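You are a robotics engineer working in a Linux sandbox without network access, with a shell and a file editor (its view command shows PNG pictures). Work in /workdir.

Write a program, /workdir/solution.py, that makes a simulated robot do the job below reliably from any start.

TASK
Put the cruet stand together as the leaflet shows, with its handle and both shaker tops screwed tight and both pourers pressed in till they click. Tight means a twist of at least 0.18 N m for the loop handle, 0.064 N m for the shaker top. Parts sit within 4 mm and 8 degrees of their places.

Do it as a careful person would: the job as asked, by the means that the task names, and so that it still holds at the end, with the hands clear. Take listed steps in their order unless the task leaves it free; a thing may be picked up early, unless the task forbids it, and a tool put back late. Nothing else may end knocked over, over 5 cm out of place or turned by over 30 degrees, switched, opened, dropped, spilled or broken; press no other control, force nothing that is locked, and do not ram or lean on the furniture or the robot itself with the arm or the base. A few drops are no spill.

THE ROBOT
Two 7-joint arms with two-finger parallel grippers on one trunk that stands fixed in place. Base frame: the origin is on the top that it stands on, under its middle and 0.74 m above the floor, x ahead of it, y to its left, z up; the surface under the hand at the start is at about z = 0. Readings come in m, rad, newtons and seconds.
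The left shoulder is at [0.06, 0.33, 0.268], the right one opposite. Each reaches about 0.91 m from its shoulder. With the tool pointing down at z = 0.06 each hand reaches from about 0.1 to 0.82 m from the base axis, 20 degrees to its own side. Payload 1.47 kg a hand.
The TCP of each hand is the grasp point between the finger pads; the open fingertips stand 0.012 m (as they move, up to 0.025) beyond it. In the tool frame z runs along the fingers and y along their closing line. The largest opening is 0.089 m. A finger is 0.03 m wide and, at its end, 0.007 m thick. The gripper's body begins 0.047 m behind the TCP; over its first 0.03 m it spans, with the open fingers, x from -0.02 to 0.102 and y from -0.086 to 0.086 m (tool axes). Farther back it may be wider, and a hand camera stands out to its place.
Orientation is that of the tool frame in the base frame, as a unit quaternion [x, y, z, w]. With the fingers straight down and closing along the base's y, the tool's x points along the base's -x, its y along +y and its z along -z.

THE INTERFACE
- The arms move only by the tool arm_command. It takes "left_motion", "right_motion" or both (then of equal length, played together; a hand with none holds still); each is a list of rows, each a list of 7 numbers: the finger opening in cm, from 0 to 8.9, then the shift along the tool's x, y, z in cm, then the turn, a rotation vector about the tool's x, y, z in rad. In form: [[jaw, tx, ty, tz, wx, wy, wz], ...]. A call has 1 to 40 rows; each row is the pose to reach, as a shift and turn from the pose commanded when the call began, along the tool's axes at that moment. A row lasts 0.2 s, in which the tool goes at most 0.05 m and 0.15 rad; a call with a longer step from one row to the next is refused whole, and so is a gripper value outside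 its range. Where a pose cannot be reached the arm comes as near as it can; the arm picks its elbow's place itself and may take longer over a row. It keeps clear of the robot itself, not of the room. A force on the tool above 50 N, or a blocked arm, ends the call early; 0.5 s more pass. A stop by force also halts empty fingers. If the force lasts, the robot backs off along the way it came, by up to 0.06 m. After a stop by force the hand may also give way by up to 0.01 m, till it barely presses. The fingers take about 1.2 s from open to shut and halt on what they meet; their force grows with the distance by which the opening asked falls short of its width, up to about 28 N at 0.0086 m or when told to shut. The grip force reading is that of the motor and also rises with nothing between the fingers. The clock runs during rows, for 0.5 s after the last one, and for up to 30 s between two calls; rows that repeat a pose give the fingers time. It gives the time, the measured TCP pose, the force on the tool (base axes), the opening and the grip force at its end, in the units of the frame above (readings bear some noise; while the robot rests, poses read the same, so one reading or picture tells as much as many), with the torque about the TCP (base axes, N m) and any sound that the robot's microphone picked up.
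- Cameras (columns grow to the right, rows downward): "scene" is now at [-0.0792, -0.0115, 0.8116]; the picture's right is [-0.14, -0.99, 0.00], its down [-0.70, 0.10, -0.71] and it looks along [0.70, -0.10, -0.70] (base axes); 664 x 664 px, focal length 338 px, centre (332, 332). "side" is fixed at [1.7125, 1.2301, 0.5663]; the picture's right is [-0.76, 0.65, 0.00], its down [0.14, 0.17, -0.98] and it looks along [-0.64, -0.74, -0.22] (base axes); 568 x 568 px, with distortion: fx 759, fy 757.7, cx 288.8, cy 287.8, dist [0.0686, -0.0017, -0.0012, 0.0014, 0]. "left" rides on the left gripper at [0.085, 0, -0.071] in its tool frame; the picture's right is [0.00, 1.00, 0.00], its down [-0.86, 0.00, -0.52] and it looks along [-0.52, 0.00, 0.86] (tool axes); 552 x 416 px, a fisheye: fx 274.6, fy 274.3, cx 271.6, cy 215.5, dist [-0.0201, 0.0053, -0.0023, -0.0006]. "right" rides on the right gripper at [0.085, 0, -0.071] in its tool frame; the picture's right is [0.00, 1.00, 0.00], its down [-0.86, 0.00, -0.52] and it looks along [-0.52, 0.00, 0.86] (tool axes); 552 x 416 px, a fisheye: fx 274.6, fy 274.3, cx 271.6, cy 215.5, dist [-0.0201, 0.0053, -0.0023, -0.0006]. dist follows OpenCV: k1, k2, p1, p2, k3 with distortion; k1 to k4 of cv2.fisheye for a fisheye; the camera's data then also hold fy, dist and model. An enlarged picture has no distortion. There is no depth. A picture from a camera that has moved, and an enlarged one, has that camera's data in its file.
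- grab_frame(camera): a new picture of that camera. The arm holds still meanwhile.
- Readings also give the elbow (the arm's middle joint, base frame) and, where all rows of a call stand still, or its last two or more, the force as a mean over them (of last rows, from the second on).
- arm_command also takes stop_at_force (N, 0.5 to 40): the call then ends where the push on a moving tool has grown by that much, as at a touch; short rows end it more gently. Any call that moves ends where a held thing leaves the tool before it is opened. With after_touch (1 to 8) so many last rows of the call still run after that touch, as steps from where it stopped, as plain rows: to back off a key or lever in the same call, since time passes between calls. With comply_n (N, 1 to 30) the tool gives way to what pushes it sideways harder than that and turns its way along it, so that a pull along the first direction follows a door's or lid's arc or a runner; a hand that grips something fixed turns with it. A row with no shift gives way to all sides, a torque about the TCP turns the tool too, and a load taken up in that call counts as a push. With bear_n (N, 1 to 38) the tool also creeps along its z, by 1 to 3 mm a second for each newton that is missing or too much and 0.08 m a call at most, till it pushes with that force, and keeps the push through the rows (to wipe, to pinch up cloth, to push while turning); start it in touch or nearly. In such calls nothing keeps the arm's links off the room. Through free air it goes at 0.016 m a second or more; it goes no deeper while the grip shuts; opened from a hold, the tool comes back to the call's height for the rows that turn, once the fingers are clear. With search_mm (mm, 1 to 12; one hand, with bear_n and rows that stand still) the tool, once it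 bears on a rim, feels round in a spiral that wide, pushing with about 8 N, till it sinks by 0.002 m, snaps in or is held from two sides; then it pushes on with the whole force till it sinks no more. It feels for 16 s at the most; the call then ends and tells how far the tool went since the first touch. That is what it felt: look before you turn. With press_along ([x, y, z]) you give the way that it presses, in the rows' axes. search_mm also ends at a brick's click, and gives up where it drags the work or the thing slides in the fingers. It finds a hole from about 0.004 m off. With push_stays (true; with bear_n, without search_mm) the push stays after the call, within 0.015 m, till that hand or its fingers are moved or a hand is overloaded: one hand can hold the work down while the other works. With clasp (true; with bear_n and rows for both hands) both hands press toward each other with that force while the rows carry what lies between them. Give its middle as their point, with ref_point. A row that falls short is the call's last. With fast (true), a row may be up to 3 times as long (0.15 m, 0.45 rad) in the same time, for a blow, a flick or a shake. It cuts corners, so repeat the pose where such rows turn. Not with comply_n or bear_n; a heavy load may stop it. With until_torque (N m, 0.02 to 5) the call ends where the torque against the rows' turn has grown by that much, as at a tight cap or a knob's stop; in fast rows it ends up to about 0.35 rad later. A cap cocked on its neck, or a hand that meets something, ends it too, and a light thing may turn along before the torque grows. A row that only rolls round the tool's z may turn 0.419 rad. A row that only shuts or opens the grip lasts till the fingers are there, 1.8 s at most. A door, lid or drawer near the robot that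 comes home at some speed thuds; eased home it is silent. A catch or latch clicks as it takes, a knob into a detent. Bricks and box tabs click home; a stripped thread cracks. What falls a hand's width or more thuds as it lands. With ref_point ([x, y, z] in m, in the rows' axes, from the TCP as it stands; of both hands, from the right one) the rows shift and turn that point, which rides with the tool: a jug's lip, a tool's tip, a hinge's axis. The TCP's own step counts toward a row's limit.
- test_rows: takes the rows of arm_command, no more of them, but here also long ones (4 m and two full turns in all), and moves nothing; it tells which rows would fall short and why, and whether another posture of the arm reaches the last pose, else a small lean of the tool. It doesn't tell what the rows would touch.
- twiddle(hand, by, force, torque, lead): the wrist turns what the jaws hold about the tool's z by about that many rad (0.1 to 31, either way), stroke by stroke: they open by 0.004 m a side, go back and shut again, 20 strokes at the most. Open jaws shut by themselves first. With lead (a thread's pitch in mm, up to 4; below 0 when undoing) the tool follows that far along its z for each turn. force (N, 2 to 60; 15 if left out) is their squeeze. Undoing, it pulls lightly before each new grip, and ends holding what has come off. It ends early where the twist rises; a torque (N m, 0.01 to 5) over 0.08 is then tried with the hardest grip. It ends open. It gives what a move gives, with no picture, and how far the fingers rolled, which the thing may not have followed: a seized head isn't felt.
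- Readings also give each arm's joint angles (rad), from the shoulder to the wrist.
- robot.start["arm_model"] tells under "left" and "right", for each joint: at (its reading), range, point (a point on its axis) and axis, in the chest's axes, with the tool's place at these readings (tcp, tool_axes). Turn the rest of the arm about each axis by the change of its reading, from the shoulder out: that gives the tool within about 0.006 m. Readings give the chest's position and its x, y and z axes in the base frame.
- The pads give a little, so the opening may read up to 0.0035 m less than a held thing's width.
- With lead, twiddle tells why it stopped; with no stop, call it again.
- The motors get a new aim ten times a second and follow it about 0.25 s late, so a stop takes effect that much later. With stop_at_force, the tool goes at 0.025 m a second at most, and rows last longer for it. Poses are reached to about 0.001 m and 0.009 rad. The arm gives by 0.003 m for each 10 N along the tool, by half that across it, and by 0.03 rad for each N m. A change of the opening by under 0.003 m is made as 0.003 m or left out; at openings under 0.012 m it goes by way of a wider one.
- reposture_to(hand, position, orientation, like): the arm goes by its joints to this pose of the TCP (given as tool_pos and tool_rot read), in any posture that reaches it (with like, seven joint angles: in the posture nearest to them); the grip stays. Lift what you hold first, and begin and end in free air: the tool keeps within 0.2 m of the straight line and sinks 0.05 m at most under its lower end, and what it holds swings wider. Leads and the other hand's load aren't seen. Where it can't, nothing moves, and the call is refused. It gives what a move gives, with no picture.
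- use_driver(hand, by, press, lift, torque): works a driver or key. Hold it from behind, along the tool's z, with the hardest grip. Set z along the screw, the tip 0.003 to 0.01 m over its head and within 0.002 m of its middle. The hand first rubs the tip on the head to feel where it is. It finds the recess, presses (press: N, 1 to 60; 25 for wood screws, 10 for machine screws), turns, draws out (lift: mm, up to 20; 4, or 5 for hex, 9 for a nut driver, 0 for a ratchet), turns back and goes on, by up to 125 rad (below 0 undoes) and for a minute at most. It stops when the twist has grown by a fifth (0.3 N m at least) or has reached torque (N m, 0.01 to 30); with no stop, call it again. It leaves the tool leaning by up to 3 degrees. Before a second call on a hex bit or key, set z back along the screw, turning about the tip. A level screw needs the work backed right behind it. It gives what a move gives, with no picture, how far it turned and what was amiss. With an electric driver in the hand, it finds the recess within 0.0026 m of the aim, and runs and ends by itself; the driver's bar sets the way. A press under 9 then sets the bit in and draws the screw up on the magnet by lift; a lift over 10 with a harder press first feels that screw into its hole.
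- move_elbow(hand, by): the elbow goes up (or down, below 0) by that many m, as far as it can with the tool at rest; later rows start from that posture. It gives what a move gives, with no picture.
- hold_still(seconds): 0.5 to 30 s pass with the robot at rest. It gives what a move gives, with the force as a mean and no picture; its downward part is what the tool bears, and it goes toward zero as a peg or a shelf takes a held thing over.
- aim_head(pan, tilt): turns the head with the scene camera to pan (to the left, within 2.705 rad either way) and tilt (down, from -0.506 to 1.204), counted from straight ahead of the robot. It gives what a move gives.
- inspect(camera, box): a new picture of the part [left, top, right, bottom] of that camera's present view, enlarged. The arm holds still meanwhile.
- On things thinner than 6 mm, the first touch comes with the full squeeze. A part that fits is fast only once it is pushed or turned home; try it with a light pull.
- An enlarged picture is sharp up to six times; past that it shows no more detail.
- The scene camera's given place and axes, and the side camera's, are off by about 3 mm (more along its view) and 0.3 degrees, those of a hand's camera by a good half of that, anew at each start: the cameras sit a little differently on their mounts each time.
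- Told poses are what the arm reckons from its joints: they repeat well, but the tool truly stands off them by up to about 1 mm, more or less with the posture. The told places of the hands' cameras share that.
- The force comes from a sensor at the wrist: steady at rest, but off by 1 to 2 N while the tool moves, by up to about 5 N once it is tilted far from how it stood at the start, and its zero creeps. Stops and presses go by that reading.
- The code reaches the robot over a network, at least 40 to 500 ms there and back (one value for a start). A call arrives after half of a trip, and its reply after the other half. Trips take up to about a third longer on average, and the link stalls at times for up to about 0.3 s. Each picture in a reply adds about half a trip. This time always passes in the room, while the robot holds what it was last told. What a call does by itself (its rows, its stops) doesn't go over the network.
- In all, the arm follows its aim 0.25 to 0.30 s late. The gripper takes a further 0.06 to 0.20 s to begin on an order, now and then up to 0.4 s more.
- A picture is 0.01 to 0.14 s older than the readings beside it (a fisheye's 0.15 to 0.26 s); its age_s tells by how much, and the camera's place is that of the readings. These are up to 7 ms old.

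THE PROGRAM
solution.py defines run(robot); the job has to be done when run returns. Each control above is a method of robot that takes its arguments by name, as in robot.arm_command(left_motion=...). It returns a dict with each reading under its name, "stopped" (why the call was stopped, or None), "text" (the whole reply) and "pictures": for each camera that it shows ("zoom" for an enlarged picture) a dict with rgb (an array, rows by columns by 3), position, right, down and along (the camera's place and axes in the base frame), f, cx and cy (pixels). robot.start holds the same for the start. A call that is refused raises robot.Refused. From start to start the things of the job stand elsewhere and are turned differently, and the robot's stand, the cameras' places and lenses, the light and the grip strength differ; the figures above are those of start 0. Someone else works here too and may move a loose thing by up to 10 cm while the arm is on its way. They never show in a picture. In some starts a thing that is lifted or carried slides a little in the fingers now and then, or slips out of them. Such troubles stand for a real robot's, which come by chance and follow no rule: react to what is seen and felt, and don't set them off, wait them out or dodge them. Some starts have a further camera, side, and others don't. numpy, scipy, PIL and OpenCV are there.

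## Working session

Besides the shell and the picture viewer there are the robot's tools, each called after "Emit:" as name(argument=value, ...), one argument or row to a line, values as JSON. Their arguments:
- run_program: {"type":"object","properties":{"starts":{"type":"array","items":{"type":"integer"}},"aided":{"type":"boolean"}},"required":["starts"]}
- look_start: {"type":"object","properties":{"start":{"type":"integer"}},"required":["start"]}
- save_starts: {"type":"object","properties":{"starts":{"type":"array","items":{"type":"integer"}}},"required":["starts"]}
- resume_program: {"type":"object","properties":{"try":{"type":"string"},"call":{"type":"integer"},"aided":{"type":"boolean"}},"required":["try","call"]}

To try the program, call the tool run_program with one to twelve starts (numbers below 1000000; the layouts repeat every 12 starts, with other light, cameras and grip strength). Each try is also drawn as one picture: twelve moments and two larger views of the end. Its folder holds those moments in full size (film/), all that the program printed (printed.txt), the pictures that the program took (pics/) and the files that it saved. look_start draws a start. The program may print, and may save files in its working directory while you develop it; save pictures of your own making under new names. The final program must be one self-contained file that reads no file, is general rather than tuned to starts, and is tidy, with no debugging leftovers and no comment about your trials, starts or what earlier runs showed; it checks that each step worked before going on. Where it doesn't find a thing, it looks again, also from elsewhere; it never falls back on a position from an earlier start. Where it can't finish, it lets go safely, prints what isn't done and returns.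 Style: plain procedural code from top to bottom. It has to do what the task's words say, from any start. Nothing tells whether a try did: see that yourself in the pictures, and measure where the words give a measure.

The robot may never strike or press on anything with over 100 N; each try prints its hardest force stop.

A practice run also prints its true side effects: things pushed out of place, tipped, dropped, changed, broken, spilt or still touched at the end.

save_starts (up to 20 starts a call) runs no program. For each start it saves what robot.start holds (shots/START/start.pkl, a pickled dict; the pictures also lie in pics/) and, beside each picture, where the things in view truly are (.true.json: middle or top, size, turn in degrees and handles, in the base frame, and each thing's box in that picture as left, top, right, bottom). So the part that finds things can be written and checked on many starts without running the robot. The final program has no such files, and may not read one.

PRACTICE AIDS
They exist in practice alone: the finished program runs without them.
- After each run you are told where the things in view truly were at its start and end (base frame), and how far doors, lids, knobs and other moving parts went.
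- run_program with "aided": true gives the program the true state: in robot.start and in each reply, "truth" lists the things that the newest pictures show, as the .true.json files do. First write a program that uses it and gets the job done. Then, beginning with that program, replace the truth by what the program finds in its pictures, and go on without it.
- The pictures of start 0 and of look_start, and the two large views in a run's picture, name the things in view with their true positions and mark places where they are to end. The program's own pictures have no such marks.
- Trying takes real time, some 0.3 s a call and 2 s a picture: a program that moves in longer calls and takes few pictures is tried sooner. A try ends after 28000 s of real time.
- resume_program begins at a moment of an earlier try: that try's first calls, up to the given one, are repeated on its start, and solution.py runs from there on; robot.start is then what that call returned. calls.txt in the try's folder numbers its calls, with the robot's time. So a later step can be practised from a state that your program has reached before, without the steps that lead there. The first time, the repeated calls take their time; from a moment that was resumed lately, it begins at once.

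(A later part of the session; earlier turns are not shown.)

```bash
cd /workdir; cat dev/p/6_task*
```

```text
# ---------------------------------------------------------------- taking and setting down

# Grips on a thing that stands: its width, the fingers' opening, the height of the TCP over its foot,
# and the pitches of the hand in the order of preference.
GRIP = {
    'dish': (9.5, 40, 75, [0]), 'carrier': (18, 40, 68, [0]), 'handle': (8, 40, 76, [0]),
    'holder': (28, 40, 63.7, [30, -30, 20, -20]), 'shaker': (32, 44, 63.7, [30, -30, 20, -20]),
    'top': (32, 44, 29.7, [30, -30]), 'cruet': (21, 34, 123, [0]), 'pourer': (24, 34, 32, [-45]),
}
# Grips on a thing that lies, from which a quarter turn stands it up: width, opening, the TCP's place along it, pitch.
TIP = {'pourer': (24, 34, 32, 45), 'top': (32, 44, 26, 60), 'shaker': (32, 44, 45, 60), 'holder': (28, 40, 45, 60),
       'cruet': (42, 54, 66, 60), 'handle': (16, 60, 38, 60)}
# Grips on a thing that lies, from straight above: width, opening, places along it, and the pads' depth under its axis.
LIFTS = {
    'pourer': [(24, 32, (18, 11, 25, 5, 31), 3), (6, 14, (43, 48), 3), (14, 20, (-4, -8), 2.5),
               (24, 34, (18,), -1.3), (5, 14, (54,), 1)],
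    'top': [(32, 42, (7, 0, 14), 5)], 'shaker': [(32, 42, (28, 18, 38), 5)], 'holder': [(28, 38, (28, 18, 38), 5)],
    'cruet': [(42, 52, (40, 28, 52), 5)], 'handle': [(16, 26, (32, 22), 4)],
}
# What each part sits on, how far over that thing's foot it is set, and how far it sinks past the rim to get there.
SEATS = {'carrier': ('dish', 6, 82), 'handle': ('dish', 78, 10), **dict.fromkeys(RINGS, ('dish', 6, 33)),
         'top 1': ('salt', 56, 5), 'top 2': ('pepper', 56, 5), 'pourer 1': ('vinegar', 99, 11), 'pourer 2': ('oil', 99, 11)}
SLIDE = 16  # how far a carried thing may have slid down in the fingers
AROUND = np.arange(0, 360, 10.0)


def seat_pose(name):
    base, height, _ = SEATS[name]
    x, y, _ = RINGS.get(name, (0, 0, 0))
    return np.array([*placed(np.array([x, y, height]), things[base]), things[base][3] + 110 * (name == 'handle'), 0])


def seated(name):
    return name in SEATS and things[name][4] < 5 and np.linalg.norm(things[name][:3] - seat_pose(name)[:3]) < 9


def nearer_hand(name):
    return min(HANDS, key=lambda hand: np.linalg.norm(things[name][:2] - shoulder(hand)[:2]))


def sizes(name):
    """The width at which the thing is held as it rests now, and the opening for that."""
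    return (TIP if things[name][4] > 45 else GRIP)[shape(name)][:2]


def grips(hand, name, pose, pitch):
    """The hand's poses that hold the thing, were it at this pose. If it does not stand, they can tip it up."""
    kind = shape(name)
    if pose[4] < 45:
        yaws = {'carrier': pose[3] + AROUND[::9], 'handle': pose[3] + AROUND[9::18]}.get(kind, AROUND)
        height, aside = pose[2] + GRIP[kind][2], -17.2 * (kind == 'pourer')
    else:
        aside, pitch = TIP[kind][2:]
        height = floor(middle(name, pose)) + heading(pitch) @ [24.5, 15, 0] + 1.3
        yaws, aside = ([pose[3]], aside) if pose[4] < 135 else (AROUND, 13.7)
    return within_wrist(hand, [[*(pose[:2] + aside * heading(yaw)[:2]), height, yaw, pitch] for yaw in yaws])


def best(hand, poses, opening, points):
    """The pose with the most room, and that room. Among roomy poses the wrist's middle is preferred."""
    gaps = merit(hand, poses, opening, points)
    i = np.argmax(np.minimum(gaps, 12) - np.abs(poses[:, 3] - middle_yaw(hand, poses)) / 100 - np.arange(len(poses)) / 1000)
    return poses[i], gaps[i]


def grasp(hand, name, options, fit=None):
    """Looks at the thing twice from close by, and shuts the fingers on it at the best of options(pose)."""
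    size, opening = fit or sizes(name)
    shown = SEATS[name][0] if seated(name) else name
    use(hand)
    grip, gap = best(hand, options(things[name]), opening, obstacles(name))
    if gap < 0.5:
        raise RuntimeError(f'there is no room to take the {name}')
    # A standing loop shows its yaw only when it is seen face on.
    aside = np.copysign(90, middle_yaw(hand, grip) - grip[3]) * (shown == 'handle' and things[name][4] < 45)
    state['jaw'][hand] = state['opening'] = opening
    travel(hand, grip + [0, 0, 60, aside, 0])
    for turned, height in ((aside, 55), (0, 35)):
        look(hand, shown)
        poses = options(things[name])
        grip = poses[np.argmin(np.linalg.norm(poses - grip, axis=1))]
        glide(hand, [grip + [0, 0, 55, turned, 0], grip + [0, 0, height, turned, 0]])
    state['rest'] = reading(hand, 'ft_force'), reading(hand, 'ft_torque')
    move(hand, grip, step=6, stop_at_force=6)
    if actual(hand)[2] > grip[2] + 2 or not -4 < set_jaws(hand, 0) - size < 2.5:
        state['failed'].append(grip)
        raise RuntimeError(f'the fingers did not get hold of the {name}')


def hold(hand, name):
    """Notes how the hand holds the thing, which the fingers have set in their middle."""
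    pose, grip = things[name], state['pose'][hand]
    tool = tool_axes(grip)
    state['held'][hand] = dict(name=name, origin=grip, foot=(pose[:3] - measured(hand)[0]) @ tool * [1, 0, 1],
                               axes=tool.T @ turn(grip[3] if is_round(name, pose[4]) else pose[3], pose[4]))


def carried(hand, pose):
    """The pose of what the hand holds, were the hand at this pose."""
    held, tool = state['held'][hand], tool_axes(pose)
    axes = tool @ held['axes']
    yaw = np.degrees(np.arctan2(-axes[0, 1], axes[1, 1]))
    tilt = np.degrees(np.arctan2(axes[:, 2] @ heading(yaw), axes[2, 2]))
    return np.array([*(pose[:3] + tool @ held['foot']), yaw + 180 * (tilt < -45), abs(tilt)])


def carrying_to(hand, place, yaw, pitch):
    """The hand's pose, at this yaw and pitch, that brings the foot of what it holds to the place."""
    foot = tool_axes([0, 0, 0, yaw, pitch]) @ state['held'][hand]['foot']
    return np.array([*(np.asarray(place)[:3] - foot), yaw, pitch])


def lower(hand, goal, clear):
    """Goes down to the goal, feeling its way for the last clear mm. Returns how far over the goal it is stopped."""
    glide(hand, raised(goal, clear))
    move(hand, raised(goal, -3), step=3, stop_at_force=5)
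    return actual(hand)[2] - goal[2]


def release(hand):
    state['held'][hand] = None
    set_jaws(hand, state['opening'])
    glide(hand, raised(actual(hand), 60), step=15)


def let_go(hand):
    """After a mishap: puts back what the hand still holds, opens it and lifts it clear."""
    held = state['held'][hand]
    if held and width(hand) > 1:
        if not held.get('returned'):
            held['returned'] = True
            travel(hand, raised(held['origin'], 25))
        move(hand, [*state['pose'][hand][:2], held['origin'][2] - 3, *state['pose'][hand][3:]], step=3, stop_at_force=5)
    state['held'][hand] = None
    if state['jaw'][hand] == 0:
        set_jaws(hand, state['opening'])
    if state['pose'][hand][2] < 220:
        move(hand, raised(actual(hand), 60), step=5, stop_at_force=8)


# ---------------------------------------------------------------- things that lie

def put_down(hand, pitch):
    """Sets what the hand holds down in the open, with the hand at this pitch, and so that it can be taken again."""
    name = state['held'][hand]['name']
    points = obstacles(name)
    homes = np.array([things[n] for n in things if shape(n) in ('tray', 'dish')])
    spots = grid(homes[:, 0].mean() + np.arange(-90, 91, 15), np.arange(homes[:, 1].min() - 120, homes[:, 1].max() + 121, 15))
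    far = np.linalg.norm(spots - [500, 0.75 * shoulder(hand)[1]], axis=1)
    spot = spots[np.argmax(np.minimum(cKDTree(points[:, :2]).query(spots)[0], 70) - far / 30)]
    body = np.vstack([load(hand), hand_skin(hand_boxes(width(hand))[:1], 8)])
    plans = []
    for goal in within_wrist(hand, [[*spot, 0, yaw, pitch] for yaw in AROUND[::2]]):
        goal[:2] += spot - middle(name, carried(hand, goal))[:2]
        goal[2] = floor(spot) - (body @ tool_axes(goal)[2]).min()
        pose = carried(hand, goal)
        height, pose[4] = min(RESTS[shape(name)], key=lambda rest: abs(rest[1] - pose[4]))
        pose[2] = floor(spot) + height
        gap = merit(hand, goal, state['opening'], points)[0]
        if pose[4] > 45:
            gap = min(gap, merit(hand, grips(hand, name, pose, 0), TIP[shape(name)][1], points)[0])
        plans.append((min(gap, 15) - abs(goal[3] - state['pose'][hand][3]) / 100, goal, pose))
    _, goal, pose = max(plans, key=lambda plan: plan[0])
    travel(hand, raised(goal, 30))
    lower(hand, goal, SLIDE)
    things[name] = pose
    release(hand)
    look(hand, name)


def lay_out(hand, name):
    """Moves a thing that lies in a tight place into the open."""
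    def options(pose, places, depth):
        return within_wrist(hand, [[*(placed(np.array([0, 0, along]), pose) + [0, 0, 24.3 - depth]), pose[3] + flip, 0]
                                   for along in places for flip in (0, 180)])
    lifts = LIFTS[shape(name)]
    gaps = [min(2.5, best(hand, options(things[name], *where), opening, obstacles(name))[1]) for _, opening, *where in lifts]
    size, opening, *where = lifts[np.argmax(gaps)]
    grasp(hand, name, lambda pose: options(pose, *where), (size, opening))
    hold(hand, name)
    put_down(hand, 0)


def make_ready(hand, name):
    """Stands a fallen part up. A pourer is only laid so that it can be tipped up on its way."""
    for _ in range(2):
        pose, points = things[name], obstacles(name)
        if 45 < pose[4] < 135:
            leans = cKDTree(points).query(placed(skin(name), pose))[0].min() < 3 or abs(pose[4] - 90) > 5
            if leans or best(hand, grips(hand, name, pose, 0), sizes(name)[1], points)[1] < 3:
                lay_out(hand, name)
        if pose[4] < 45 or shape(name) == 'pourer':
            return
        grasp(hand, name, lambda pose: grips(hand, name, pose, 0))
        hold(hand, name)
        put_down(hand, state['pose'][hand][4] - 90)


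# ---------------------------------------------------------------- the stand as a whole

def turn_stand(hand, by):
    """Lifts the stand just off the table by its handle, and turns it."""
    def options(pose):
        poses = grips(hand, 'handle', pose, 0)
        return poses[[np.argmin(np.abs(poses[:, 3] + by / 2 - middle_yaw(hand, pose)))]]
    grasp(hand, 'handle', options)
    start = state['pose'][hand]
    move(hand, raised(start, 9), step=3)
    stopped = move(hand, start + [0, 0, 9, by, 0], swing=6, until_torque=0.15)
    end = np.array([*start[:3], state['pose'][hand][3], 0])
    move(hand, raised(end, -3), step=2, stop_at_force=16)
    note('dish', things['dish'] + end - start)
    release(hand)
    look(hand, 'dish')
    if stopped:
        raise RuntimeError('the stand did not turn freely')


def present(hand, rate, enough):
    """Turns the stand, if need be, till rate() finds enough room for the work at hand."""
    rates, kept = [], dict(things)
    for by in sorted(range(-160, 181, 20), key=abs):
        note('dish', things['dish'] + [0, 0, 0, by, 0])
        rates.append((min(rate(), enough), -abs(by), by))
        things.update(kept)
        if rates[-1][0] >= enough or 'handle' not in fitted:
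            break
    by = max(rates)[2]
    parts = int(np.ceil(abs(by) / 120))
    for _ in range(parts):
        turn_stand(hand, by / parts)


def plan_setting(hand, name):
    """The hand's pose that sets the part in its seat, at a pitch at which it can be taken too, and the room."""
    _, opening, _, pitches = GRIP[shape(name)]
    points = obstacles(name, SEATS[name][0])
    plans = []
    for pitch in pitches:
        goal, gap = best(hand, grips(hand, name, seat_pose(name), pitch), opening, points[points[:, 2] > 40])
        if gap > 0:
            gap = min(gap, best(hand, grips(hand, name, things[name], pitch), sizes(name)[1], obstacles(name))[1] + 3)
        plans.append((min(gap, 6), -len(plans), goal))
        if gap >= 6:
            break
    gap, _, goal = max(plans)
    return goal, gap


def feel_for_seat(hand):
    """Bears straight down with what the hand holds, and feels round till it sinks in."""
    down = -measured(hand)[1][2]
    call('arm_command', **{f'{hand}_motion': [[0] * 7] * 2}, bear_n=8, search_mm=4, press_along=down.tolist())
    state['pose'][hand], state['aim'][hand] = actual(hand), measured(hand)


def deliver(hand, name, yaw, pitch):
    """Carries the part over its seat, looks at that seat once more, and lowers the part into it."""
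    base, _, entry = SEATS[name]
    hold(hand, name)
    travel(hand, carrying_to(hand, raised(seat_pose(name), entry + 24), yaw, pitch))
    look(hand, base)
    goal = carrying_to(hand, seat_pose(name), yaw, pitch)
    if lower(hand, goal, entry + SLIDE) > min(entry / 2, SLIDE):
        feel_for_seat(hand)
    if actual(hand)[2] - goal[2] > SLIDE:
        raise RuntimeError(f'the {name} does not go into its seat')
    things[name] = pose = np.array([*seat_pose(name)[:3], carried(hand, goal)[3], 0])
    release(hand)
    look(hand, name)
    if not seated(name):
        raise RuntimeError(f'the {name} is not in its seat')
    if entry < SLIDE:  # a stud or a neck centres a part better than a picture shows it
        things[name] = pose


def insert(name):
    """Sets a part loosely in its seat, unless it is there already."""
    if not seated(name):
        hand = nearer_hand(name)
        make_ready(hand, name)
        present(hand, lambda: plan_setting(hand, name)[1], 5)
        goal, gap = plan_setting(hand, name)
        if gap < 0.5:
            raise RuntimeError(f'there is no room to set the {name}')
        grasp(hand, name, lambda pose: grips(hand, name, pose, goal[4]))
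        deliver(hand, name, *goal[3:])


def hand_at_stand():
    """The hand that has worked last."""
    return min(HANDS, key=lambda hand: np.linalg.norm(state['pose'][hand][:2] - things['dish'][:2]))


# ---------------------------------------------------------------- the steps

def square_up(hand):
    """Takes the dish's square post anew till the opening shows that the pads lie on its faces."""
    way = 1
    for _ in range(6):
        before = width(hand)
        off = np.degrees(np.arcsin(np.clip((before / 8.1) ** 2 - 1, 0, 1))) / 2
        if off < 3:
            return
        set_jaws(hand, 24)
        glide(hand, state['pose'][hand] + [0, 0, 0, way * off, 0])
        if set_jaws(hand, 0) > before + 0.2:
            way = -way
    raise RuntimeError('the fingers do not lie square on the post')


def place_dish():
    """Sets the dish where both hands can work on it, with its post at a known yaw."""
    hand = nearer_hand('dish')
    points = obstacles('dish')
    spots = grid(np.arange(470, 561, 10), np.arange(-200, 201, 10), [0])
    free = cKDTree(points[points[:, 2] < 30, :2]).query(spots[:, :2])[0]
    spot = spots[np.argmin(np.linalg.norm(spots - [500, 10, 0], axis=1) + 10 * np.maximum(0, 112 - free))]
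    grasp(hand, 'dish', lambda pose: grips(hand, 'dish', pose, 0)[::9])
    square_up(hand)
    hold(hand, 'dish')
    goal = carrying_to(hand, spot, state['pose'][hand][3] + wrap(10 - state['pose'][hand][3], 90), 0)
    travel(hand, raised(goal, 24))
    if lower(hand, goal, SLIDE) > SLIDE - 2:
        raise RuntimeError('the dish does not come down on the table')
    things['dish'] = np.array([*spot, 190, 0])
    release(hand)
    look(hand, 'dish')
    state['site'] = things['dish'][:2].copy()


def fit_carrier():
    if not seated('carrier'):
        # The post's yaw holds only as long as nothing has moved or touched the dish.
        if np.linalg.norm(things['dish'][:2] - state.pop('site', np.inf)) > 8:
            place_dish()
            del state['site']
        hand = nearer_hand('carrier')

        def options(pose):
            poses = grips(hand, 'carrier', pose, 0)
            return poses[np.abs(poses[:, 3] + wrap(things['dish'][3] - pose[3]) - middle_yaw(hand, things['dish'])) < 140]
        grasp(hand, 'carrier', options)
        deliver(hand, 'carrier', state['pose'][hand][3] + wrap(things['dish'][3] - things['carrier'][3]), 0)
    things['dish'][3] = things['carrier'][3]
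    fitted.append('carrier')


def tighten_handle(hand, force):
    """Turns the handle on in small steps and returns the twist. A loop that is nearly in line is brought into line."""
    push(hand, [0, 0, force], state['rest'][0])
    most = 0
    for _ in range(12):
        send(hand, state['pose'][hand] - [0, 0, 0, 3, 0])
        twist = (reading(hand, 'ft_torque') - state['rest'][1])[2]
        most = max(most, twist)
        if most > 0.28 and not (twist == most < 0.5 and 4 < wrap(state['pose'][hand][3] - things['dish'][3], 180) < 20):
            break
    return most


def fit_handle():
    insert('handle')
    hand = hand_at_stand()
    grasp(hand, 'handle', lambda pose: grips(hand, 'handle', pose, 0))
    goal, last = state['pose'][hand].copy(), middle_yaw(hand, things['dish']) - 90
    force = twist = 0
    for _ in range(16):
        move(hand, [*goal[:2], goal[2] - 2, *state['pose'][hand][3:]])
        goal[2:4] = goal[2] - (state['pose'][hand][3] - last) / 360, last
        stopped = move(hand, raised(goal, -2), until_torque=0.1)
        if stopped:
            force = min(force + 5, 20)
            twist = tighten_handle(hand, force)
        things['handle'][2:4] = max(74, goal[2] - GRIP['handle'][2]), actual(hand)[3] + 90
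        if twist > 0.25:
            break
        if not stopped:
            move(hand, goal)
            set_jaws(hand, 68)
            glide(hand, goal + [0, 0, 0, 180, 0], swing=23)
            set_jaws(hand, 0)
    else:
        raise RuntimeError('the handle does not come tight')
    yaw = things['handle'][3]
    set_jaws(hand, 14)
    release(hand)
    look(hand, 'dish')
    things['handle'][2:4] = 74, yaw
    fitted.append('handle')


def fill_ring(name):
    insert(name)
    fitted.append(name)


def stroke_range(hand, name):
    """The widest run of poses, counter-clockwise, through which the hand can turn a top on its shaker."""
    runs = [[]]
    for pitch in GRIP['top'][3]:
        poses = grips(hand, name, raised(seat_pose(name), -4), pitch)
        poses = poses[np.argsort(poses[:, 3])]
        runs.append([])
        for pose, gap in zip(poses, merit(hand, poses, 40, obstacles(name, SEATS[name][0]), lift=14)):
            runs[-1].append(pose) if gap > 2.5 else runs.append([])
    return np.array(max(runs, key=len))


def fit_top(name):
    """Screws a top down. The push keeps the shaker from turning along till the twist is about twice what is asked."""
    insert(name)
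    hand = hand_at_stand()
    present(hand, lambda: len(stroke_range(hand, name)), 9)
    run = stroke_range(hand, name)
    if len(run) < 4:
        raise RuntimeError(f'there is no room to turn the {name}')
    grasp(hand, name, lambda pose: np.array([[*pose[:2], pose[2] + GRIP['top'][2], *grip[3:]] for grip in run]))
    entry, first, last = state['pose'][hand], run[-1, 3], run[0, 3]
    tight, limit = False, state['turned'][name] + 1400
    while not tight and state['turned'][name] < limit:
        start, press = state['pose'][hand], 8 if state['turned'][name] < 1000 else 12
        move(hand, raised(start, -press))
        stopped = move(hand, [*start[:2], start[2] - press, last, start[4]], until_torque=0.09)
        stroke = start[3] - actual(hand)[3]
        state['turned'][name] += max(stroke, 10)
        tight = stopped and state['turned'][name] > (600 if stroke < 50 else 900)
        if not stopped:
            move(hand, raised(state['pose'][hand], press))
        things[name][2] = seat_pose(name)[2] - min(6, state['turned'][name] / 130)
        set_jaws(hand, 40)
        glide(hand, [*entry[:2], things[name][2] + GRIP['top'][2] + 2, first, entry[4]])
        set_jaws(hand, 0)
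    goal = state['pose'][hand]
    push(hand, [0, 0, 13], state['rest'][0])
    move(hand, [*state['pose'][hand][:3], min(entry[3], first - 30), entry[4]], swing=4)
    move(hand, raised(actual(hand), -1))
    set_jaws(hand, 40)
    glide(hand, [*goal[:3], *entry[3:]])
    release(hand)
    look(hand, SEATS[name][0])
    if not tight:
        raise RuntimeError(f'the {name} does not come tight')
    fitted.append(name)


def fit_pourer(name):
    """Sets a pourer in its cruet's neck, and presses on its collar, with the spout between the fingers, till it clicks."""
    state['snapped'] = False
    insert(name)
    hand, cruet = hand_at_stand(), SEATS[name][0]

    def plan():
        poses = within_wrist(hand, [[*raised(things[name], 50)[:3], yaw, 0] for yaw in AROUND])
        return best(hand, poses, 12, obstacles(name, cruet))
    present(hand, lambda: plan()[1], 5)
    goal, gap = plan()
    if gap < 0.5:
        raise RuntimeError(f'there is no room to press the {name}')
    use(hand)
    state['jaw'][hand] = 12
    travel(hand, raised(goal, 55))
    look(hand, cruet)
    goal[:2] = things[cruet][:2]
    rest = reading(hand, 'ft_force')
    if abs(lower(hand, raised(goal, -4), 45) - 4) > 4:
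        raise RuntimeError(f'the fingers did not come down on the collar of the {name}')
    for force in (10, 17, 24, 31, 38):
        if not state['snapped']:
            push(hand, [0, 0, force], rest)
    move(hand, raised(actual(hand), 10))
    glide(hand, raised(goal, 55))
    look(hand, name)
    if not state['snapped']:
        raise RuntimeError(f'the {name} did not click')
    fitted.append(name)
```

```bash
cd /workdir; cat dev/p/7_run* dev/p/8_dev*; cat dev/dv.py dev/mkresume.py
```

```text
STEPS = [
    ('setting out the dish', place_dish), *[('checking the cameras', calibrate, hand) for hand in HANDS],
    ('fitting the carrier', fit_carrier), ('screwing on the handle', fit_handle),
    *[(f'setting in the {name}', fill_ring, name) for name in ('holder', 'pepper', 'salt')],
    *[(f'screwing on {name}', fit_top, name) for name in ('top 1', 'top 2')],
    *[(f'setting in the {name}', fill_ring, name) for name in ('oil', 'vinegar')],
    *[(f'pressing in {name}', fit_pourer, name) for name in ('pourer 1', 'pourer 2')],
]


def attempt(step, *args):
    """Runs a step and tells whether it worked. After a mishap the hands let go, and everything is looked for afresh."""
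    state['failed'].clear()
    for mishaps in range(6):
        try:
            if mishaps or not things:
                for hand in HANDS:
                    let_go(hand)
                survey()
            step(*args)
            return True
        except (RuntimeError, state['robot'].Refused) as mishap:
            print(f'Mishap: {mishap}.')
    return False


def run(robot):
    begin(robot)
    left = list(STEPS)
    while left and attempt(*left[0][1:]):
        del left[0]
    for hand in HANDS * 2:
        try:
            let_go(hand)
            park(hand)
        except (RuntimeError, robot.Refused) as mishap:
            print(f'Mishap: {mishap}.')
    print(f'Not done: {"; ".join(step[0] for step in left)}.' if left else 'The cruet stand is together.')


# ---- development logger
import sys, re, pickle, time, traceback
NAMES={'cruet stand dish':'dish','ring carrier':'carrier','oil cruet':'oil','vinegar cruet':'vinegar','salt shaker':'salt','pepper shaker':'pepper','toothpick holder':'holder','loop handle':'handle','pourer':'pourer','shaker top':'top'}
DEV=dict(n=0,calls=0,truth=[],pic=None,views=[])
def LOG(*a):
    with open('log.txt','a') as f: print(*a,file=f)
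def R1(p): return np.round(np.array(p,float),1).tolist()
def true_poses(truth):
    out=[]
    for t in truth:
        n=NAMES.get(t['name'])
        if not n: continue
        c=np.array(t['centre'])*1000; L=t['size'][2]*1000
        p=np.array([*(c-turn(t['yaw'],t['tilt'])@[0,0,L/2]),t['yaw'],t['tilt']])
        if t['tilt']<10: p=np.array([c[0],c[1],t['foot_top_z'][0]*1000,t['yaw'],t['tilt']])
        if n=='handle' and t['tilt']<10: p[3]+=90
        if n=='carrier': p[:3]+=turn(t['yaw'],0)@[0,8.55,0]
        out.append((n,p,c))
    return out
def versus(name,pose,truth):
    k=name.split()[0]; lying=pose[4]>45; half={'pourer':27,'top':9,'salt':30.5,'pepper':30.5,'holder':34,'handle':48,'oil':55,'vinegar':55}.get(k,0)
    c=pose[:3]+turn(pose[3],pose[4])[:,2]*half*lying
    cand=[((c-(cc if lying else p[:3])),p) for n,p,cc in true_poses(truth) if n==k]
    if not cand: return ''
    d,p=min(cand,key=lambda a:np.linalg.norm(a[0])); return f'ERR {R1(d)} true yaw {p[3]:.0f} tilt {p[4]:.0f}'
def pack(pic): return {k:(cv2.imencode('.png',v)[1] if k=='rgb' else v) for k,v in pic.items()}
def stash(tag,**more):
    DEV['n']+=1
    pickle.dump(dict(things={k:v.copy() for k,v in things.items()},fitted=list(fitted),state={k:v for k,v in state.items() if k not in('robot','reply')},
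        reply={k:v for k,v in state['reply'].items() if k!='pictures'},calls=DEV['calls'],**more),open(f'{tag}{DEV["n"]:03d}.pkl','wb'))
    return DEV['n']
_call=call
def call(control,**args):
    r=_call(control,**args); DEV['calls']+=1
    if control=='inspect':
        DEV['truth']=r.get('truth',[]); DEV['pic']=r['pictures']['zoom']; DEV['views']=DEV['views'][-23:]+[dict(pic=DEV['pic'],truth=DEV['truth'],hand=args['camera'])]
    if control in('arm_command','reposture_to'):
        h=args.get('hand') or ('left' if 'left_motion' in args else 'right')
        extra=[l for l in r['text'].split('\n') if not re.match(r'(time|left|right|chest|head|truth)',l)]
        extra=[re.sub(r'; the commanded pose.*','',e).replace('the force on the tool changed by as much as was asked','TOUCH').replace('the torque grew by the amount asked','TORQUE') for e in extra]
        f=sys._getframe(1); names=[]
        while f and len(names)<3:
            if f.f_code.co_name not in('send','move','glide'): names.append(f.f_code.co_name)
            f=f.f_back
        p=actual(h); p[3]=wrap(p[3])
        LOG(f"#{DEV['calls']} {r['time']:.0f} {'<'.join(names[:2])} {h[0]} {R1(p)} F{r[h+'_ft_force']} T{r[h+'_ft_torque'][2]} w{r[h+'_gripper_width']*1000:.1f}",*([R1(r[h+'_joint angles'])] if names[0] in('travel','straighten') else []),*[e[:400] for e in extra])
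    return r
_locate=locate
def locate(view,name,cover):
    pose,rate=_locate(view,name,cover)
    n=stash('k',pic=pack(DEV['pic']),name=name,truth=DEV['truth'],eye=view['eye'],found=(pose,rate),cover=cover.astype(np.float16))
    LOG(f'   LOOK k{n:03d} {name} {R1(pose)} rate {rate:.2f} moved {np.linalg.norm(pose[:2]-things[name][:2]):.1f}',versus(name,pose,DEV['truth']))
    return pose,rate
_identify=identify
def identify(views):
    t=time.process_time(); n=stash('s',views=[dict(v,pic=pack(v['pic'])) for v in DEV['views']]); missing=_identify(views)
    truth=[t_ for v in DEV['views'] for t_ in v['truth']]
    LOG(f'   SURVEY s{n:03d} missing {missing} {time.process_time()-t:.0f} s')
    for k,p in things.items(): LOG('      ',k,R1(p),versus(k,p,truth))
    return missing
_search=search
def search(views,name):
    pose,rate=_search(views,name); LOG(f'      search {name} {rate:.2f}'); return pose,rate
_best=best
def best(hand,poses,opening,points):
    p,g=_best(hand,poses,opening,points)
    if sys._getframe(1).f_code.co_name=='grasp': LOG('   GRASP',hand,R1(p),'gap',round(g,1),'opening',opening)
    return p,g
_lower=lower
def lower(hand,goal,clear):
    s=_lower(hand,goal,clear); LOG('   LOWER short',round(s,1)); return s
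_attempt=attempt
def attempt(step,*args):
    n=stash('a'); LOG(f'== STEP {step.__name__} {args} a{n:03d} after call {DEV["calls"]}'); ok=_attempt(step,*args)
    if step.__name__=='calibrate': LOG('   CAL',R1(state['lens'][args[0]]['error']))
    return ok
_print=print
def print(*a,**k):
    _print(*a,**k)
    if 'file' not in k: LOG('!!',*a)
import os
os.environ.setdefault('PARTS','1_head 2_arm 3_move 4_see 5_find 6_task')
exec(open('/workdir/dev/vis.py').read())
src=open('/workdir/dev/p/8_dev.py').read()
exec(src[src.index('def R1'):src.index('def pack')])
def unpack(pic):
    pic=dict(pic); pic['rgb']=cv2.imdecode(pic['rgb'],1); return pic
def restore(path):
    k=pickle.load(open(glob.glob(path)[0],'rb')); things.clear(); things.update(k['things']); fitted[:]=k['fitted']; state.clear(); state.update(k['state']); state['reply']=k['reply']; return k
def sviews(k):
    V=[prepare(unpack(v['pic'])) for v in k['views']]
    for v,s in zip(V,k['views']):
        lens=state['lens'][s['hand']]; v['eye']+=v['axes']@np.zeros(3)
    return V,[t for v in k['views'] for t in v['truth']]
def kview(k):
    v=prepare(unpack(k['pic'])); v['eye']=k['eye']; return v
def bestviews(V,p,n=2):
    ok=[v for v in V if all(20<a<v['rgb'].shape[0]-20 for a in project(v,np.array(p[:3],float)))]
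    return sorted(ok,key=lambda v:np.linalg.norm(v['eye']-p[:3]))[:n]
def show(run,ns,size=330,cols=3,margin=1.9):
    ims=[]
    for n in ns:
        k=restore(f'/workdir/runs/{run}/k{n:03d}.pkl'); v=kview(k); p,r=k['found']
        m=in_sight(v,edges(k['name']),p,k['cover'].astype(float))
        ims.append(label(draw(v,[(m,p)],size,margin=margin,gain=1.1),f"k{n} {k['name']} {r:.2f}"))
    sheet(ims,cols)
"""usage: mkresume.py RUN aNNN [experiment.py]  -> dev/p/9_resume.py; prints the call number"""
import sys,pickle,base64,zlib,re
run,tag=sys.argv[1:3]
raw=open(f'/workdir/runs/{run}/{tag}.pkl','rb').read(); k=pickle.loads(raw)
line=[l for l in open(f'/workdir/runs/{run}/log.txt') if l.startswith('== STEP') and f' {tag} ' in l][0]
step,args=re.match(r'== STEP (\w+) (\(.*\)) a',line).groups()
out=f'''

import base64,zlib
SAVED=pickle.loads(zlib.decompress(base64.b64decode({base64.b64encode(zlib.compress(raw))!r})))
def begin(robot):
    things.clear(); things.update(SAVED['things']); fitted[:]=SAVED['fitted']; state.update(SAVED['state']); state.update(robot=robot,reply=SAVED['reply']); DEV['calls']=SAVED['calls']
    patch_state()
def patch_state(): pass
while not (STEPS[0][1].__name__=={step!r} and tuple(STEPS[0][2:])=={args}): del STEPS[0]
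'''
if len(sys.argv)>3: out+=open(sys.argv[3]).read()
open('/workdir/dev/p/9_resume.py','w').write(out); print('call',k['calls'],step,args)
```

```bash
cd /workdir; cat /tmp/exp1.py; ls runs | tail -12; grep -v '^#' runs/029_start4/log.txt | head -150
```

```text
def patch_state():
    things['tray 2']=np.array([522.,-433,0,3,0])
def TQ(hand): return reading(hand,'ft_torque')
def trial(hand,name,yaw,pitch,offsets,force):
    base,_,entry=SEATS[name]
    goal=carrying_to(hand,seat_pose(name),yaw,pitch); H=turn(yaw,0)
    for dx,dy in offsets:
        g=goal+[*(H@[dx,dy,0]),0,0]
        glide(hand,raised(g,entry+5)); e0=(actual(hand)-g)[:3]@H; f0,t0=reading(hand,'ft_force'),TQ(hand)
        st=move(hand,raised(g,-1),step=1.5,stop_at_force=force)
        e=(actual(hand)-goal)[:3]@H; f,t=(reading(hand,'ft_force')-f0)@H,(TQ(hand)-t0)@H
        LOG('   TRIAL',(dx,dy),'err above',R1(e0[:2]),'at stop',R1(e),'F',R1(f),'T',np.round(t,2).tolist(),bool(st))
        if e[2]>2:
            move(hand,raised(state['pose'][hand],-2)); f,t=(reading(hand,'ft_force')-f0)@H,(TQ(hand)-t0)@H
            LOG('      pushed',R1((actual(hand)-goal)[:3]@H),'F',R1(f),'T',np.round(t,2).tolist())
        move(hand,raised(actual(hand),0)*[1,1,0,1,1]+[0,0,goal[2]+entry+5,0,0])
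def truth_of(hand,*names):
    T=call('grab_frame',camera=hand)['truth']+call('grab_frame',camera='scene')['truth']
    for n in names: LOG('   TRUTH',n,versus(n,carried(hand,actual(hand)) if state['held'][hand] and state['held'][hand]['name']==n else things[n],T))
def run(robot):
    begin(robot); hand,name='left','top 1'
    goal,gap=plan_setting(hand,name)
    grasp(hand,name,lambda pose: grips(hand,name,pose,goal[4])); hold(hand,name)
    yaw,pitch=goal[3:]
    over=carrying_to(hand,raised(seat_pose(name),29),yaw,pitch)
    travel(hand,over+[*(35*heading(yaw)),0,0]); look(hand,'salt'); truth_of(hand,name)
    glide(hand,over)
    trial(hand,name,yaw,pitch,[(0,0),(0.7,0),(-0.7,0),(0,0.7),(0,-0.7),(1.4,0),(-1.4,0),(0,1.4),(0,-1.4)],2.5); 
    glide(hand,over+[*(35*heading(yaw)),0,0]); look(hand,'salt'); truth_of(hand,name); glide(hand,over)
    trial(hand,name,yaw,pitch,[(0,0),(2.1,0),(-2.1,0),(0,2.1),(0,-2.1),(3,0),(-3,0),(0,3),(0,-3),(0,0)],2.5); 
    glide(hand,over+[*(35*heading(yaw)),0,0]); look(hand,'salt'); truth_of(hand,name)
027_start17
028_start18
028_start19
028_start20
028_start21
028_start22
028_start23
029_start0
029_start3
029_start4
029_start7
030_start4
== STEP place_dish () a001 after call 0
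      search tray 1 0.90
      search tray 2 0.90
      search dish 0.83
      search carrier 0.79
      search oil 0.46
      search vinegar 0.58
      search pepper 0.61
      search salt 0.69
      search socket 1 0.88
      search socket 2 0.81
      search handle 0.51
      search top 1 0.77
      search top 2 0.60
      search holder 0.49
      search pourer 1 0.66
      search pourer 2 0.49
   SURVEY s002 missing [] 132 s
       leaflet [212.5, -267.5, 0.0, 1.4, 0.0] 
       tray 1 [547.0, 178.0, 0.0, 0.0, 0.0] 
       tray 2 [547.0, 178.0, 0.0, 0.0, 0.0] 
       dish [627.2, -83.4, 0.0, 0.0, 0.0] ERR [0.2, 0.6, 0.0] true yaw -78 tilt 0
       carrier [459.1, -415.9, 0.0, 92.7, 0.0] ERR [0.6, 0.5, -4.0] true yaw 93 tilt 0
       oil [619.5, -353.5, 0.0, 0.0, 0.0] ERR [0.5, -0.5, -4.0] true yaw 93 tilt 0
       vinegar [448.0, 107.2, 4.0, 0.0, 0.0] ERR [1.0, 2.2, 0.0] true yaw 90 tilt 0
       pepper [623.8, -433.8, 0.0, 0.0, 0.0] ERR [0.8, -0.8, -4.0] true yaw 93 tilt 0
       salt [547.8, 107.0, 4.0, 0.0, 0.0] ERR [0.8, 2.0, 0.0] true yaw 90 tilt 0
       socket 1 [447.5, 253.0, 4.0, 0.0, 0.0] 
       socket 2 [527.8, 252.8, 4.0, 0.0, 0.0] 
       handle [567.2, -513.0, 0.0, 181.9, 0.0] ERR [1.2, -2.0, -4.0] true yaw 183 tilt 0
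       top 1 [592.2, 347.5, 0.0, 0.0, 0.0] ERR [1.2, 2.5, 0.0] true yaw -152 tilt 0
       top 2 [557.0, 159.5, 4.0, 0.0, 0.0] ERR [1.0, 2.5, 0.0] true yaw -49 tilt 0
       holder [638.5, 102.5, 4.0, 0.0, 0.0] ERR [1.5, 2.5, 0.0] true yaw 90 tilt 0
       pourer 1 [462.8, 300.3, 15.5, 328.1, 88.5] ERR [0.7, 3.1, 0.2] true yaw -39 tilt 90
       pourer 2 [643.9, 154.8, 16.2, 58.9, 90.8] ERR [0.9, 1.9, -0.1] true yaw 58 tilt 90
   GRASP right [627.2, -83.4, 75.0, -180.0, 0.0] gap 15.6 opening 40
   LOOK k003 dish [626.9, -84.0, 0.0, 0.0, 0.0] rate 0.68 moved 0.7 ERR [-0.1, 0.0, 0.0] true yaw -78 tilt 0
   LOOK k004 dish [626.6, -83.9, 0.0, 0.0, 0.0] rate 0.68 moved 0.3 ERR [-0.4, 0.1, 0.0] true yaw -78 tilt 0
   LOWER short -0.1
   LOOK k005 dish [500.2, -69.4, 0.0, 190.0, 0.0] rate 0.69 moved 0.7 ERR [0.2, 0.6, 0.0] true yaw -80 tilt 0
== STEP calibrate ('left',) a006 after call 55
   LOOK k007 dish [501.1, -69.0, 0.0, 190.0, 0.0] rate 0.59 moved 1.0 ERR [1.1, 1.0, 0.0] true yaw -80 tilt 0
   LOOK k008 dish [502.1, -68.5, 0.0, 190.0, 0.0] rate 0.64 moved 1.1 ERR [2.1, 1.5, 0.0] true yaw -80 tilt 0
   LOOK k009 dish [500.9, -68.0, 0.0, 190.0, 0.0] rate 0.55 moved 1.3 ERR [0.9, 2.0, 0.0] true yaw -80 tilt 0
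   CAL [-0.5, 0.5, 1.3]
== STEP calibrate ('right',) a010 after call 66
   LOOK k011 dish [501.3, -70.4, 0.0, 190.0, 0.0] rate 0.72 moved 1.9 ERR [1.3, -0.4, 0.0] true yaw -80 tilt 0
   LOOK k012 dish [499.7, -69.5, 0.0, 190.0, 0.0] rate 0.65 moved 1.8 ERR [-0.3, 0.5, 0.0] true yaw -80 tilt 0
   LOOK k013 dish [499.8, -71.2, 0.0, 190.0, 0.0] rate 0.78 moved 1.6 ERR [-0.2, -1.2, 0.0] true yaw -80 tilt 0
   CAL [-0.1, 1.0, 0.8]
== STEP fit_carrier () a014 after call 79
   GRASP right [459.1, -415.9, 68.0, -177.3, 0.0] gap 33.7 opening 40
   LOOK k015 carrier [457.1, -416.6, 0.0, 92.9, 0.0] rate 0.43 moved 2.1 ERR [-1.4, -0.1, -4.0] true yaw 93 tilt 0
   LOOK k016 carrier [457.2, -417.1, 0.0, 92.7, 0.0] rate 0.44 moved 0.5 ERR [-1.3, -0.6, -4.0] true yaw 93 tilt 0
   LOOK k017 dish [500.7, -70.2, 0.0, 190.0, 0.0] rate 0.75 moved 0.5 ERR [0.7, -0.2, 0.0] true yaw -80 tilt 0
   LOWER short 76.1
   LOOK k018 carrier [501.0, -70.5, 6.0, -170.0, 0.0] rate 0.57 moved 0.4 ERR [0.5, -0.1, 0.0] true yaw -170 tilt 0
== STEP fit_handle () a019 after call 96
   GRASP right [567.2, -513.0, 76.0, -268.1, 0.0] gap 12.2 opening 40
   LOOK k020 handle [564.4, -511.4, 0.0, 182.4, 0.0] rate 0.76 moved 3.3 ERR [-1.6, -0.4, -4.0] true yaw 183 tilt 0
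   LOOK k021 handle [564.6, -511.9, 0.0, 182.4, 0.0] rate 0.74 moved 0.6 ERR [-1.4, -0.9, -4.0] true yaw 183 tilt 0
   LOOK k022 dish [500.2, -70.0, 0.0, -170.0, 0.0] rate 0.51 moved 0.6 ERR [0.2, 0.0, 0.0] true yaw -80 tilt 0
   LOWER short -4.3
   LOOK k023 handle [498.5, -71.2, 78.0, -59.6, 0.0] rate 0.53 moved 2.2 ERR [-0.5, -1.2, 0.0] true yaw -60 tilt 0
   GRASP right [500.2, -70.0, 154.0, -150.0, 0.0] gap 39.0 opening 40
   LOOK k024 dish [499.5, -70.7, 0.0, -169.6, 0.0] rate 0.50 moved 1.1 ERR [0.5, -0.7, 0.0] true yaw -79 tilt 0
   LOOK k025 dish [499.4, -70.6, 0.0, -169.8, 0.0] rate 0.50 moved 0.2 ERR [0.4, -0.6, 0.0] true yaw -79 tilt 0
   LOOK k026 dish [499.2, -70.6, 0.0, -170.8, 0.0] rate 0.48 moved 0.1 ERR [0.2, -0.6, 0.0] true yaw -81 tilt 0
== STEP fill_ring ('holder',) a027 after call 178
   GRASP left [638.5, 102.5, 67.7, 220.0, -30.0] gap 37.4 opening 40
   LOOK k028 holder [638.1, 101.8, 4.0, 0.0, 0.0] rate 0.44 moved 0.8 ERR [1.1, 1.8, 0.0] true yaw 90 tilt 0
   LOOK k029 holder [637.8, 101.4, 4.0, 0.0, 0.0] rate 0.44 moved 0.5 ERR [0.8, 1.4, 0.0] true yaw 90 tilt 0
   LOOK k030 dish [499.9, -69.9, 0.0, -171.3, 0.0] rate 0.43 moved 1.0 ERR [0.9, 0.1, 0.0] true yaw -81 tilt 0
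   LOWER short -0.2
   LOOK k031 holder [492.5, -19.7, 6.0, -110.0, 0.0] rate 0.46 moved 0.6 ERR [0.5, 0.3, 0.0] true yaw 120 tilt 0
== STEP fill_ring ('pepper',) a032 after call 195
   GRASP right [623.8, -433.8, 63.7, -60.0, -20.0] gap 10.9 opening 44
   LOOK k033 pepper [632.8, -444.8, 0.0, 0.0, 0.0] rate 0.13 moved 14.2 ERR [-18.2, 31.2, -4.0] true yaw 88 tilt 0
!! Mishap: the pepper is not where it should be.
      search pepper 0.65
   SURVEY s034 missing [] 2 s
       leaflet [212.5, -267.5, 0.0, 1.4, 0.0] 
       tray 1 [543.5, 174.2, 0.0, 0.0, 0.0] 
       tray 2 [543.5, 174.2, 0.0, 0.0, 0.0] 
       dish [499.6, -70.6, 0.0, -170.9, 0.0] ERR [0.6, -0.6, 0.0] true yaw -81 tilt 0
       carrier [499.9, -70.9, 6.0, -170.9, 0.0] ERR [0.5, -0.4, 0.0] true yaw -171 tilt 0
       oil [618.8, -354.5, 0.0, 0.0, 0.0] ERR [0.8, -0.5, -4.0] true yaw 93 tilt 0
       vinegar [448.5, 107.0, 4.0, 0.0, 0.0] ERR [1.5, 2.0, 0.0] true yaw 90 tilt 0
       pepper [652.5, -477.5, 0.0, 0.0, 0.0] ERR [1.5, -1.5, -4.0] true yaw 88 tilt 0
       salt [548.0, 107.2, 4.0, 0.0, 0.0] ERR [1.0, 2.2, 0.0] true yaw 90 tilt 0
       socket 1 [448.0, 252.0, 4.0, 0.0, 0.0] 
       socket 2 [528.0, 252.0, 4.0, 0.0, 0.0] 
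       handle [499.6, -70.6, 74.0, -75.5, 0.0] ERR [0.6, -0.6, 0.0] true yaw -75 tilt 0
       top 1 [592.2, 346.8, 0.0, 0.0, 0.0] ERR [1.2, 1.8, 0.0] true yaw -152 tilt 0
       top 2 [557.0, 159.2, 4.0, 0.0, 0.0] ERR [1.0, 2.2, 0.0] true yaw -49 tilt 0
       holder [491.9, -20.5, 6.0, -109.6, 0.0] ERR [-0.1, -0.5, 0.0] true yaw 120 tilt 0
       pourer 1 [461.9, 297.7, 16.0, 327.8, 90.0] ERR [0.7, 2.3, 0.0] true yaw -122 tilt 90
       pourer 2 [645.6, 153.1, 16.5, 58.5, 91.5] ERR [0.7, 1.2, -0.2] true yaw -31 tilt 90
   GRASP right [652.5, -477.5, 63.7, -100.0, -20.0] gap 11.7 opening 44
   LOOK k035 pepper [650.5, -479.9, 0.0, 0.0, 0.0] rate 0.39 moved 3.1 ERR [-0.5, -3.9, -4.0] true yaw 88 tilt 0
   LOOK k036 pepper [650.5, -480.2, 0.0, 0.0, 0.0] rate 0.36 moved 0.4 ERR [-0.5, -4.2, -4.0] true yaw 88 tilt 0
   LOOK k037 dish [500.7, -70.9, 0.0, -170.8, 0.0] rate 0.44 moved 1.2 ERR [1.7, -0.9, 0.0] true yaw -81 tilt 0
   LOWER short 3.2
   LOOK k038 pepper [449.8, -52.2, 6.0, 0.0, 0.0] rate 0.54 moved 0.4 ERR [-0.2, -0.2, 0.0] true yaw -169 tilt 0
== STEP fill_ring ('salt',) a039 after call 257
   GRASP left [548.0, 107.2, 67.7, 160.0, -20.0] gap 26.0 opening 44
   LOOK k040 salt [548.1, 106.6, 4.0, 0.0, 0.0] rate 0.75 moved 0.6 ERR [1.1, 1.6, 0.0] true yaw 90 tilt 0
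   LOOK k041 salt [548.1, 106.4, 4.0, 0.0, 0.0] rate 0.75 moved 0.2 ERR [1.1, 1.4, 0.0] true yaw 90 tilt 0
   LOOK k042 dish [499.4, -69.1, 0.0, -170.9, 0.0] rate 0.54 moved 2.2 ERR [0.4, 0.9, 0.0] true yaw -81 tilt 0
   LOWER short 0.0
   LOOK k043 salt [542.9, -35.1, 6.0, -160.0, 0.0] rate 0.71 moved 1.2 ERR [1.9, 1.9, 0.0] true yaw 130 tilt 0
== STEP fit_top ('top 1',) a044 after call 275
   GRASP left [592.2, 346.8, 29.7, 250.0, 30.0] gap 14.4 opening 44
   LOOK k045 top 1 [592.4, 346.1, 0.0, 0.0, 0.0] rate 0.60 moved 0.6 ERR [1.4, 1.1, 0.0] true yaw -152 tilt 0
   LOOK k046 top 1 [592.5, 346.2, 0.0, 0.0, 0.0] rate 0.58 moved 0.2 ERR [1.5, 1.2, 0.0] true yaw -152 tilt 0
   LOOK k047 salt [542.1, -33.2, 6.0, -160.0, 0.0] rate 0.35 moved 2.0 ERR [1.1, 3.8, 0.0] true yaw 130 tilt 0
   LOWER short 4.8
   LOOK k048 top 1 [541.2, -37.8, 62.0, 50.0, 0.0] rate 0.59 moved 4.7 ERR [-47.8, -38.8, 44.0] true yaw 8 tilt 180
   GRASP left [542.1, -33.2, 91.7, 50.0, 30.0] gap 7.3 opening 44
   LOOK k049 salt [542.9, -35.7, 6.0, -160.0, 0.0] rate 0.72 moved 2.6 ERR [0.9, 1.3, 0.0] true yaw 136 tilt 0
   LOOK k050 salt [542.9, -35.6, 6.0, -160.0, 0.0] rate 0.68 moved 0.1 ERR [0.9, 1.4, 0.0] true yaw 136 tilt 0
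!! Mishap: the fingers did not get hold of the top 1.
      search top 1 0.70
   SURVEY s051 missing [] 16 s
       leaflet [212.5, -267.5, 0.0, 1.4, 0.0] 
       tray 1 [545.5, 177.0, 0.0, 0.0, 0.0] 
       tray 2 [545.5, 177.0, 0.0, 0.0, 0.0] 
       dish [499.4, -70.6, 0.0, -170.6, 0.0] ERR [0.4, -0.6, 0.0] true yaw -81 tilt 0
       carrier [499.6, -70.9, 6.0, -170.6, 0.0] ERR [0.3, -0.4, 0.0] true yaw -171 tilt 0
       oil [618.8, -354.8, 0.0, 0.0, 0.0] ERR [0.8, -0.8, -4.0] true yaw 93 tilt 0
       vinegar [448.2, 106.5, 4.0, 0.0, 0.0] ERR [1.2, 1.5, 0.0] true yaw 90 tilt 0
       pepper [448.4, -52.1, 6.0, 0.2, 0.0] ERR [-1.6, -1.1, 0.0] true yaw -169 tilt 0
       salt [542.6, -36.8, 6.0, -159.6, 0.0] ERR [0.6, 0.2, 0.0] true yaw 136 tilt 0
       socket 1 [448.0, 252.0, 4.0, 0.0, 0.0] 
       socket 2 [527.8, 252.0, 4.0, 0.0, 0.0] 
       handle [499.4, -70.6, 74.0, -75.1, 0.0] ERR [0.4, -0.6, 0.0] true yaw -75 tilt 0
       top 1 [590.0, 1.0, 0.0, 0.0, 0.0] ERR [1.0, 0.0, -18.0] true yaw 8 tilt 180
       top 2 [556.8, 159.2, 4.0, 0.0, 0.0] ERR [0.8, 2.2, 0.0] true yaw -49 tilt 0
       holder [491.4, -20.6, 6.0, -109.2, 0.0] ERR [-0.6, -0.6, 0.0] true yaw 120 tilt 0
       pourer 1 [461.6, 297.6, 16.0, 328.1, 90.0] ERR [0.5, 2.3, 0.0] true yaw -122 tilt 90
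       pourer 2 [645.2, 153.2, 16.5, 58.1, 91.5] ERR [0.5, 1.1, -0.2] true yaw -31 tilt 90
   GRASP left [590.0, 1.0, 29.7, 230.0, -30.0] gap 8.7 opening 44
   LOOK k052 top 1 [587.5, -0.4, 0.0, 0.0, 0.0] rate 0.39 moved 2.9 ERR [-1.5, -1.4, -18.0] true yaw 8 tilt 180
   LOOK k053 top 1 [587.6, -1.0, 0.0, 0.0, 0.0] rate 0.40 moved 0.6 ERR [-1.4, -2.0, -18.0] true yaw 8 tilt 180
   LOOK k054 salt [543.6, -35.1, 6.0, -159.6, 0.0] rate 0.58 moved 1.9 ERR [1.6, 1.9, 0.0] true yaw 136 tilt 0
   LOWER short 5.1
   LOOK k055 top 1 [540.9, -39.0, 62.0, -130.0, 0.0] rate 0.52 moved 4.8 ERR [-4.1, -5.0, -23.0] true yaw 8 tilt 180
   GRASP left [543.6, -35.1, 91.7, 230.0, -30.0] gap 9.1 opening 44
   LOOK k056 salt [543.4, -35.0, 6.0, -159.6, 0.0] rate 0.69 moved 0.3 ERR [1.4, 2.0, 0.0] true yaw 135 tilt 0
   LOOK k057 salt [543.4, -34.9, 6.0, -159.6, 0.0] rate 0.67 moved 0.1 ERR [1.4, 2.1, 0.0] true yaw 135 tilt 0
```

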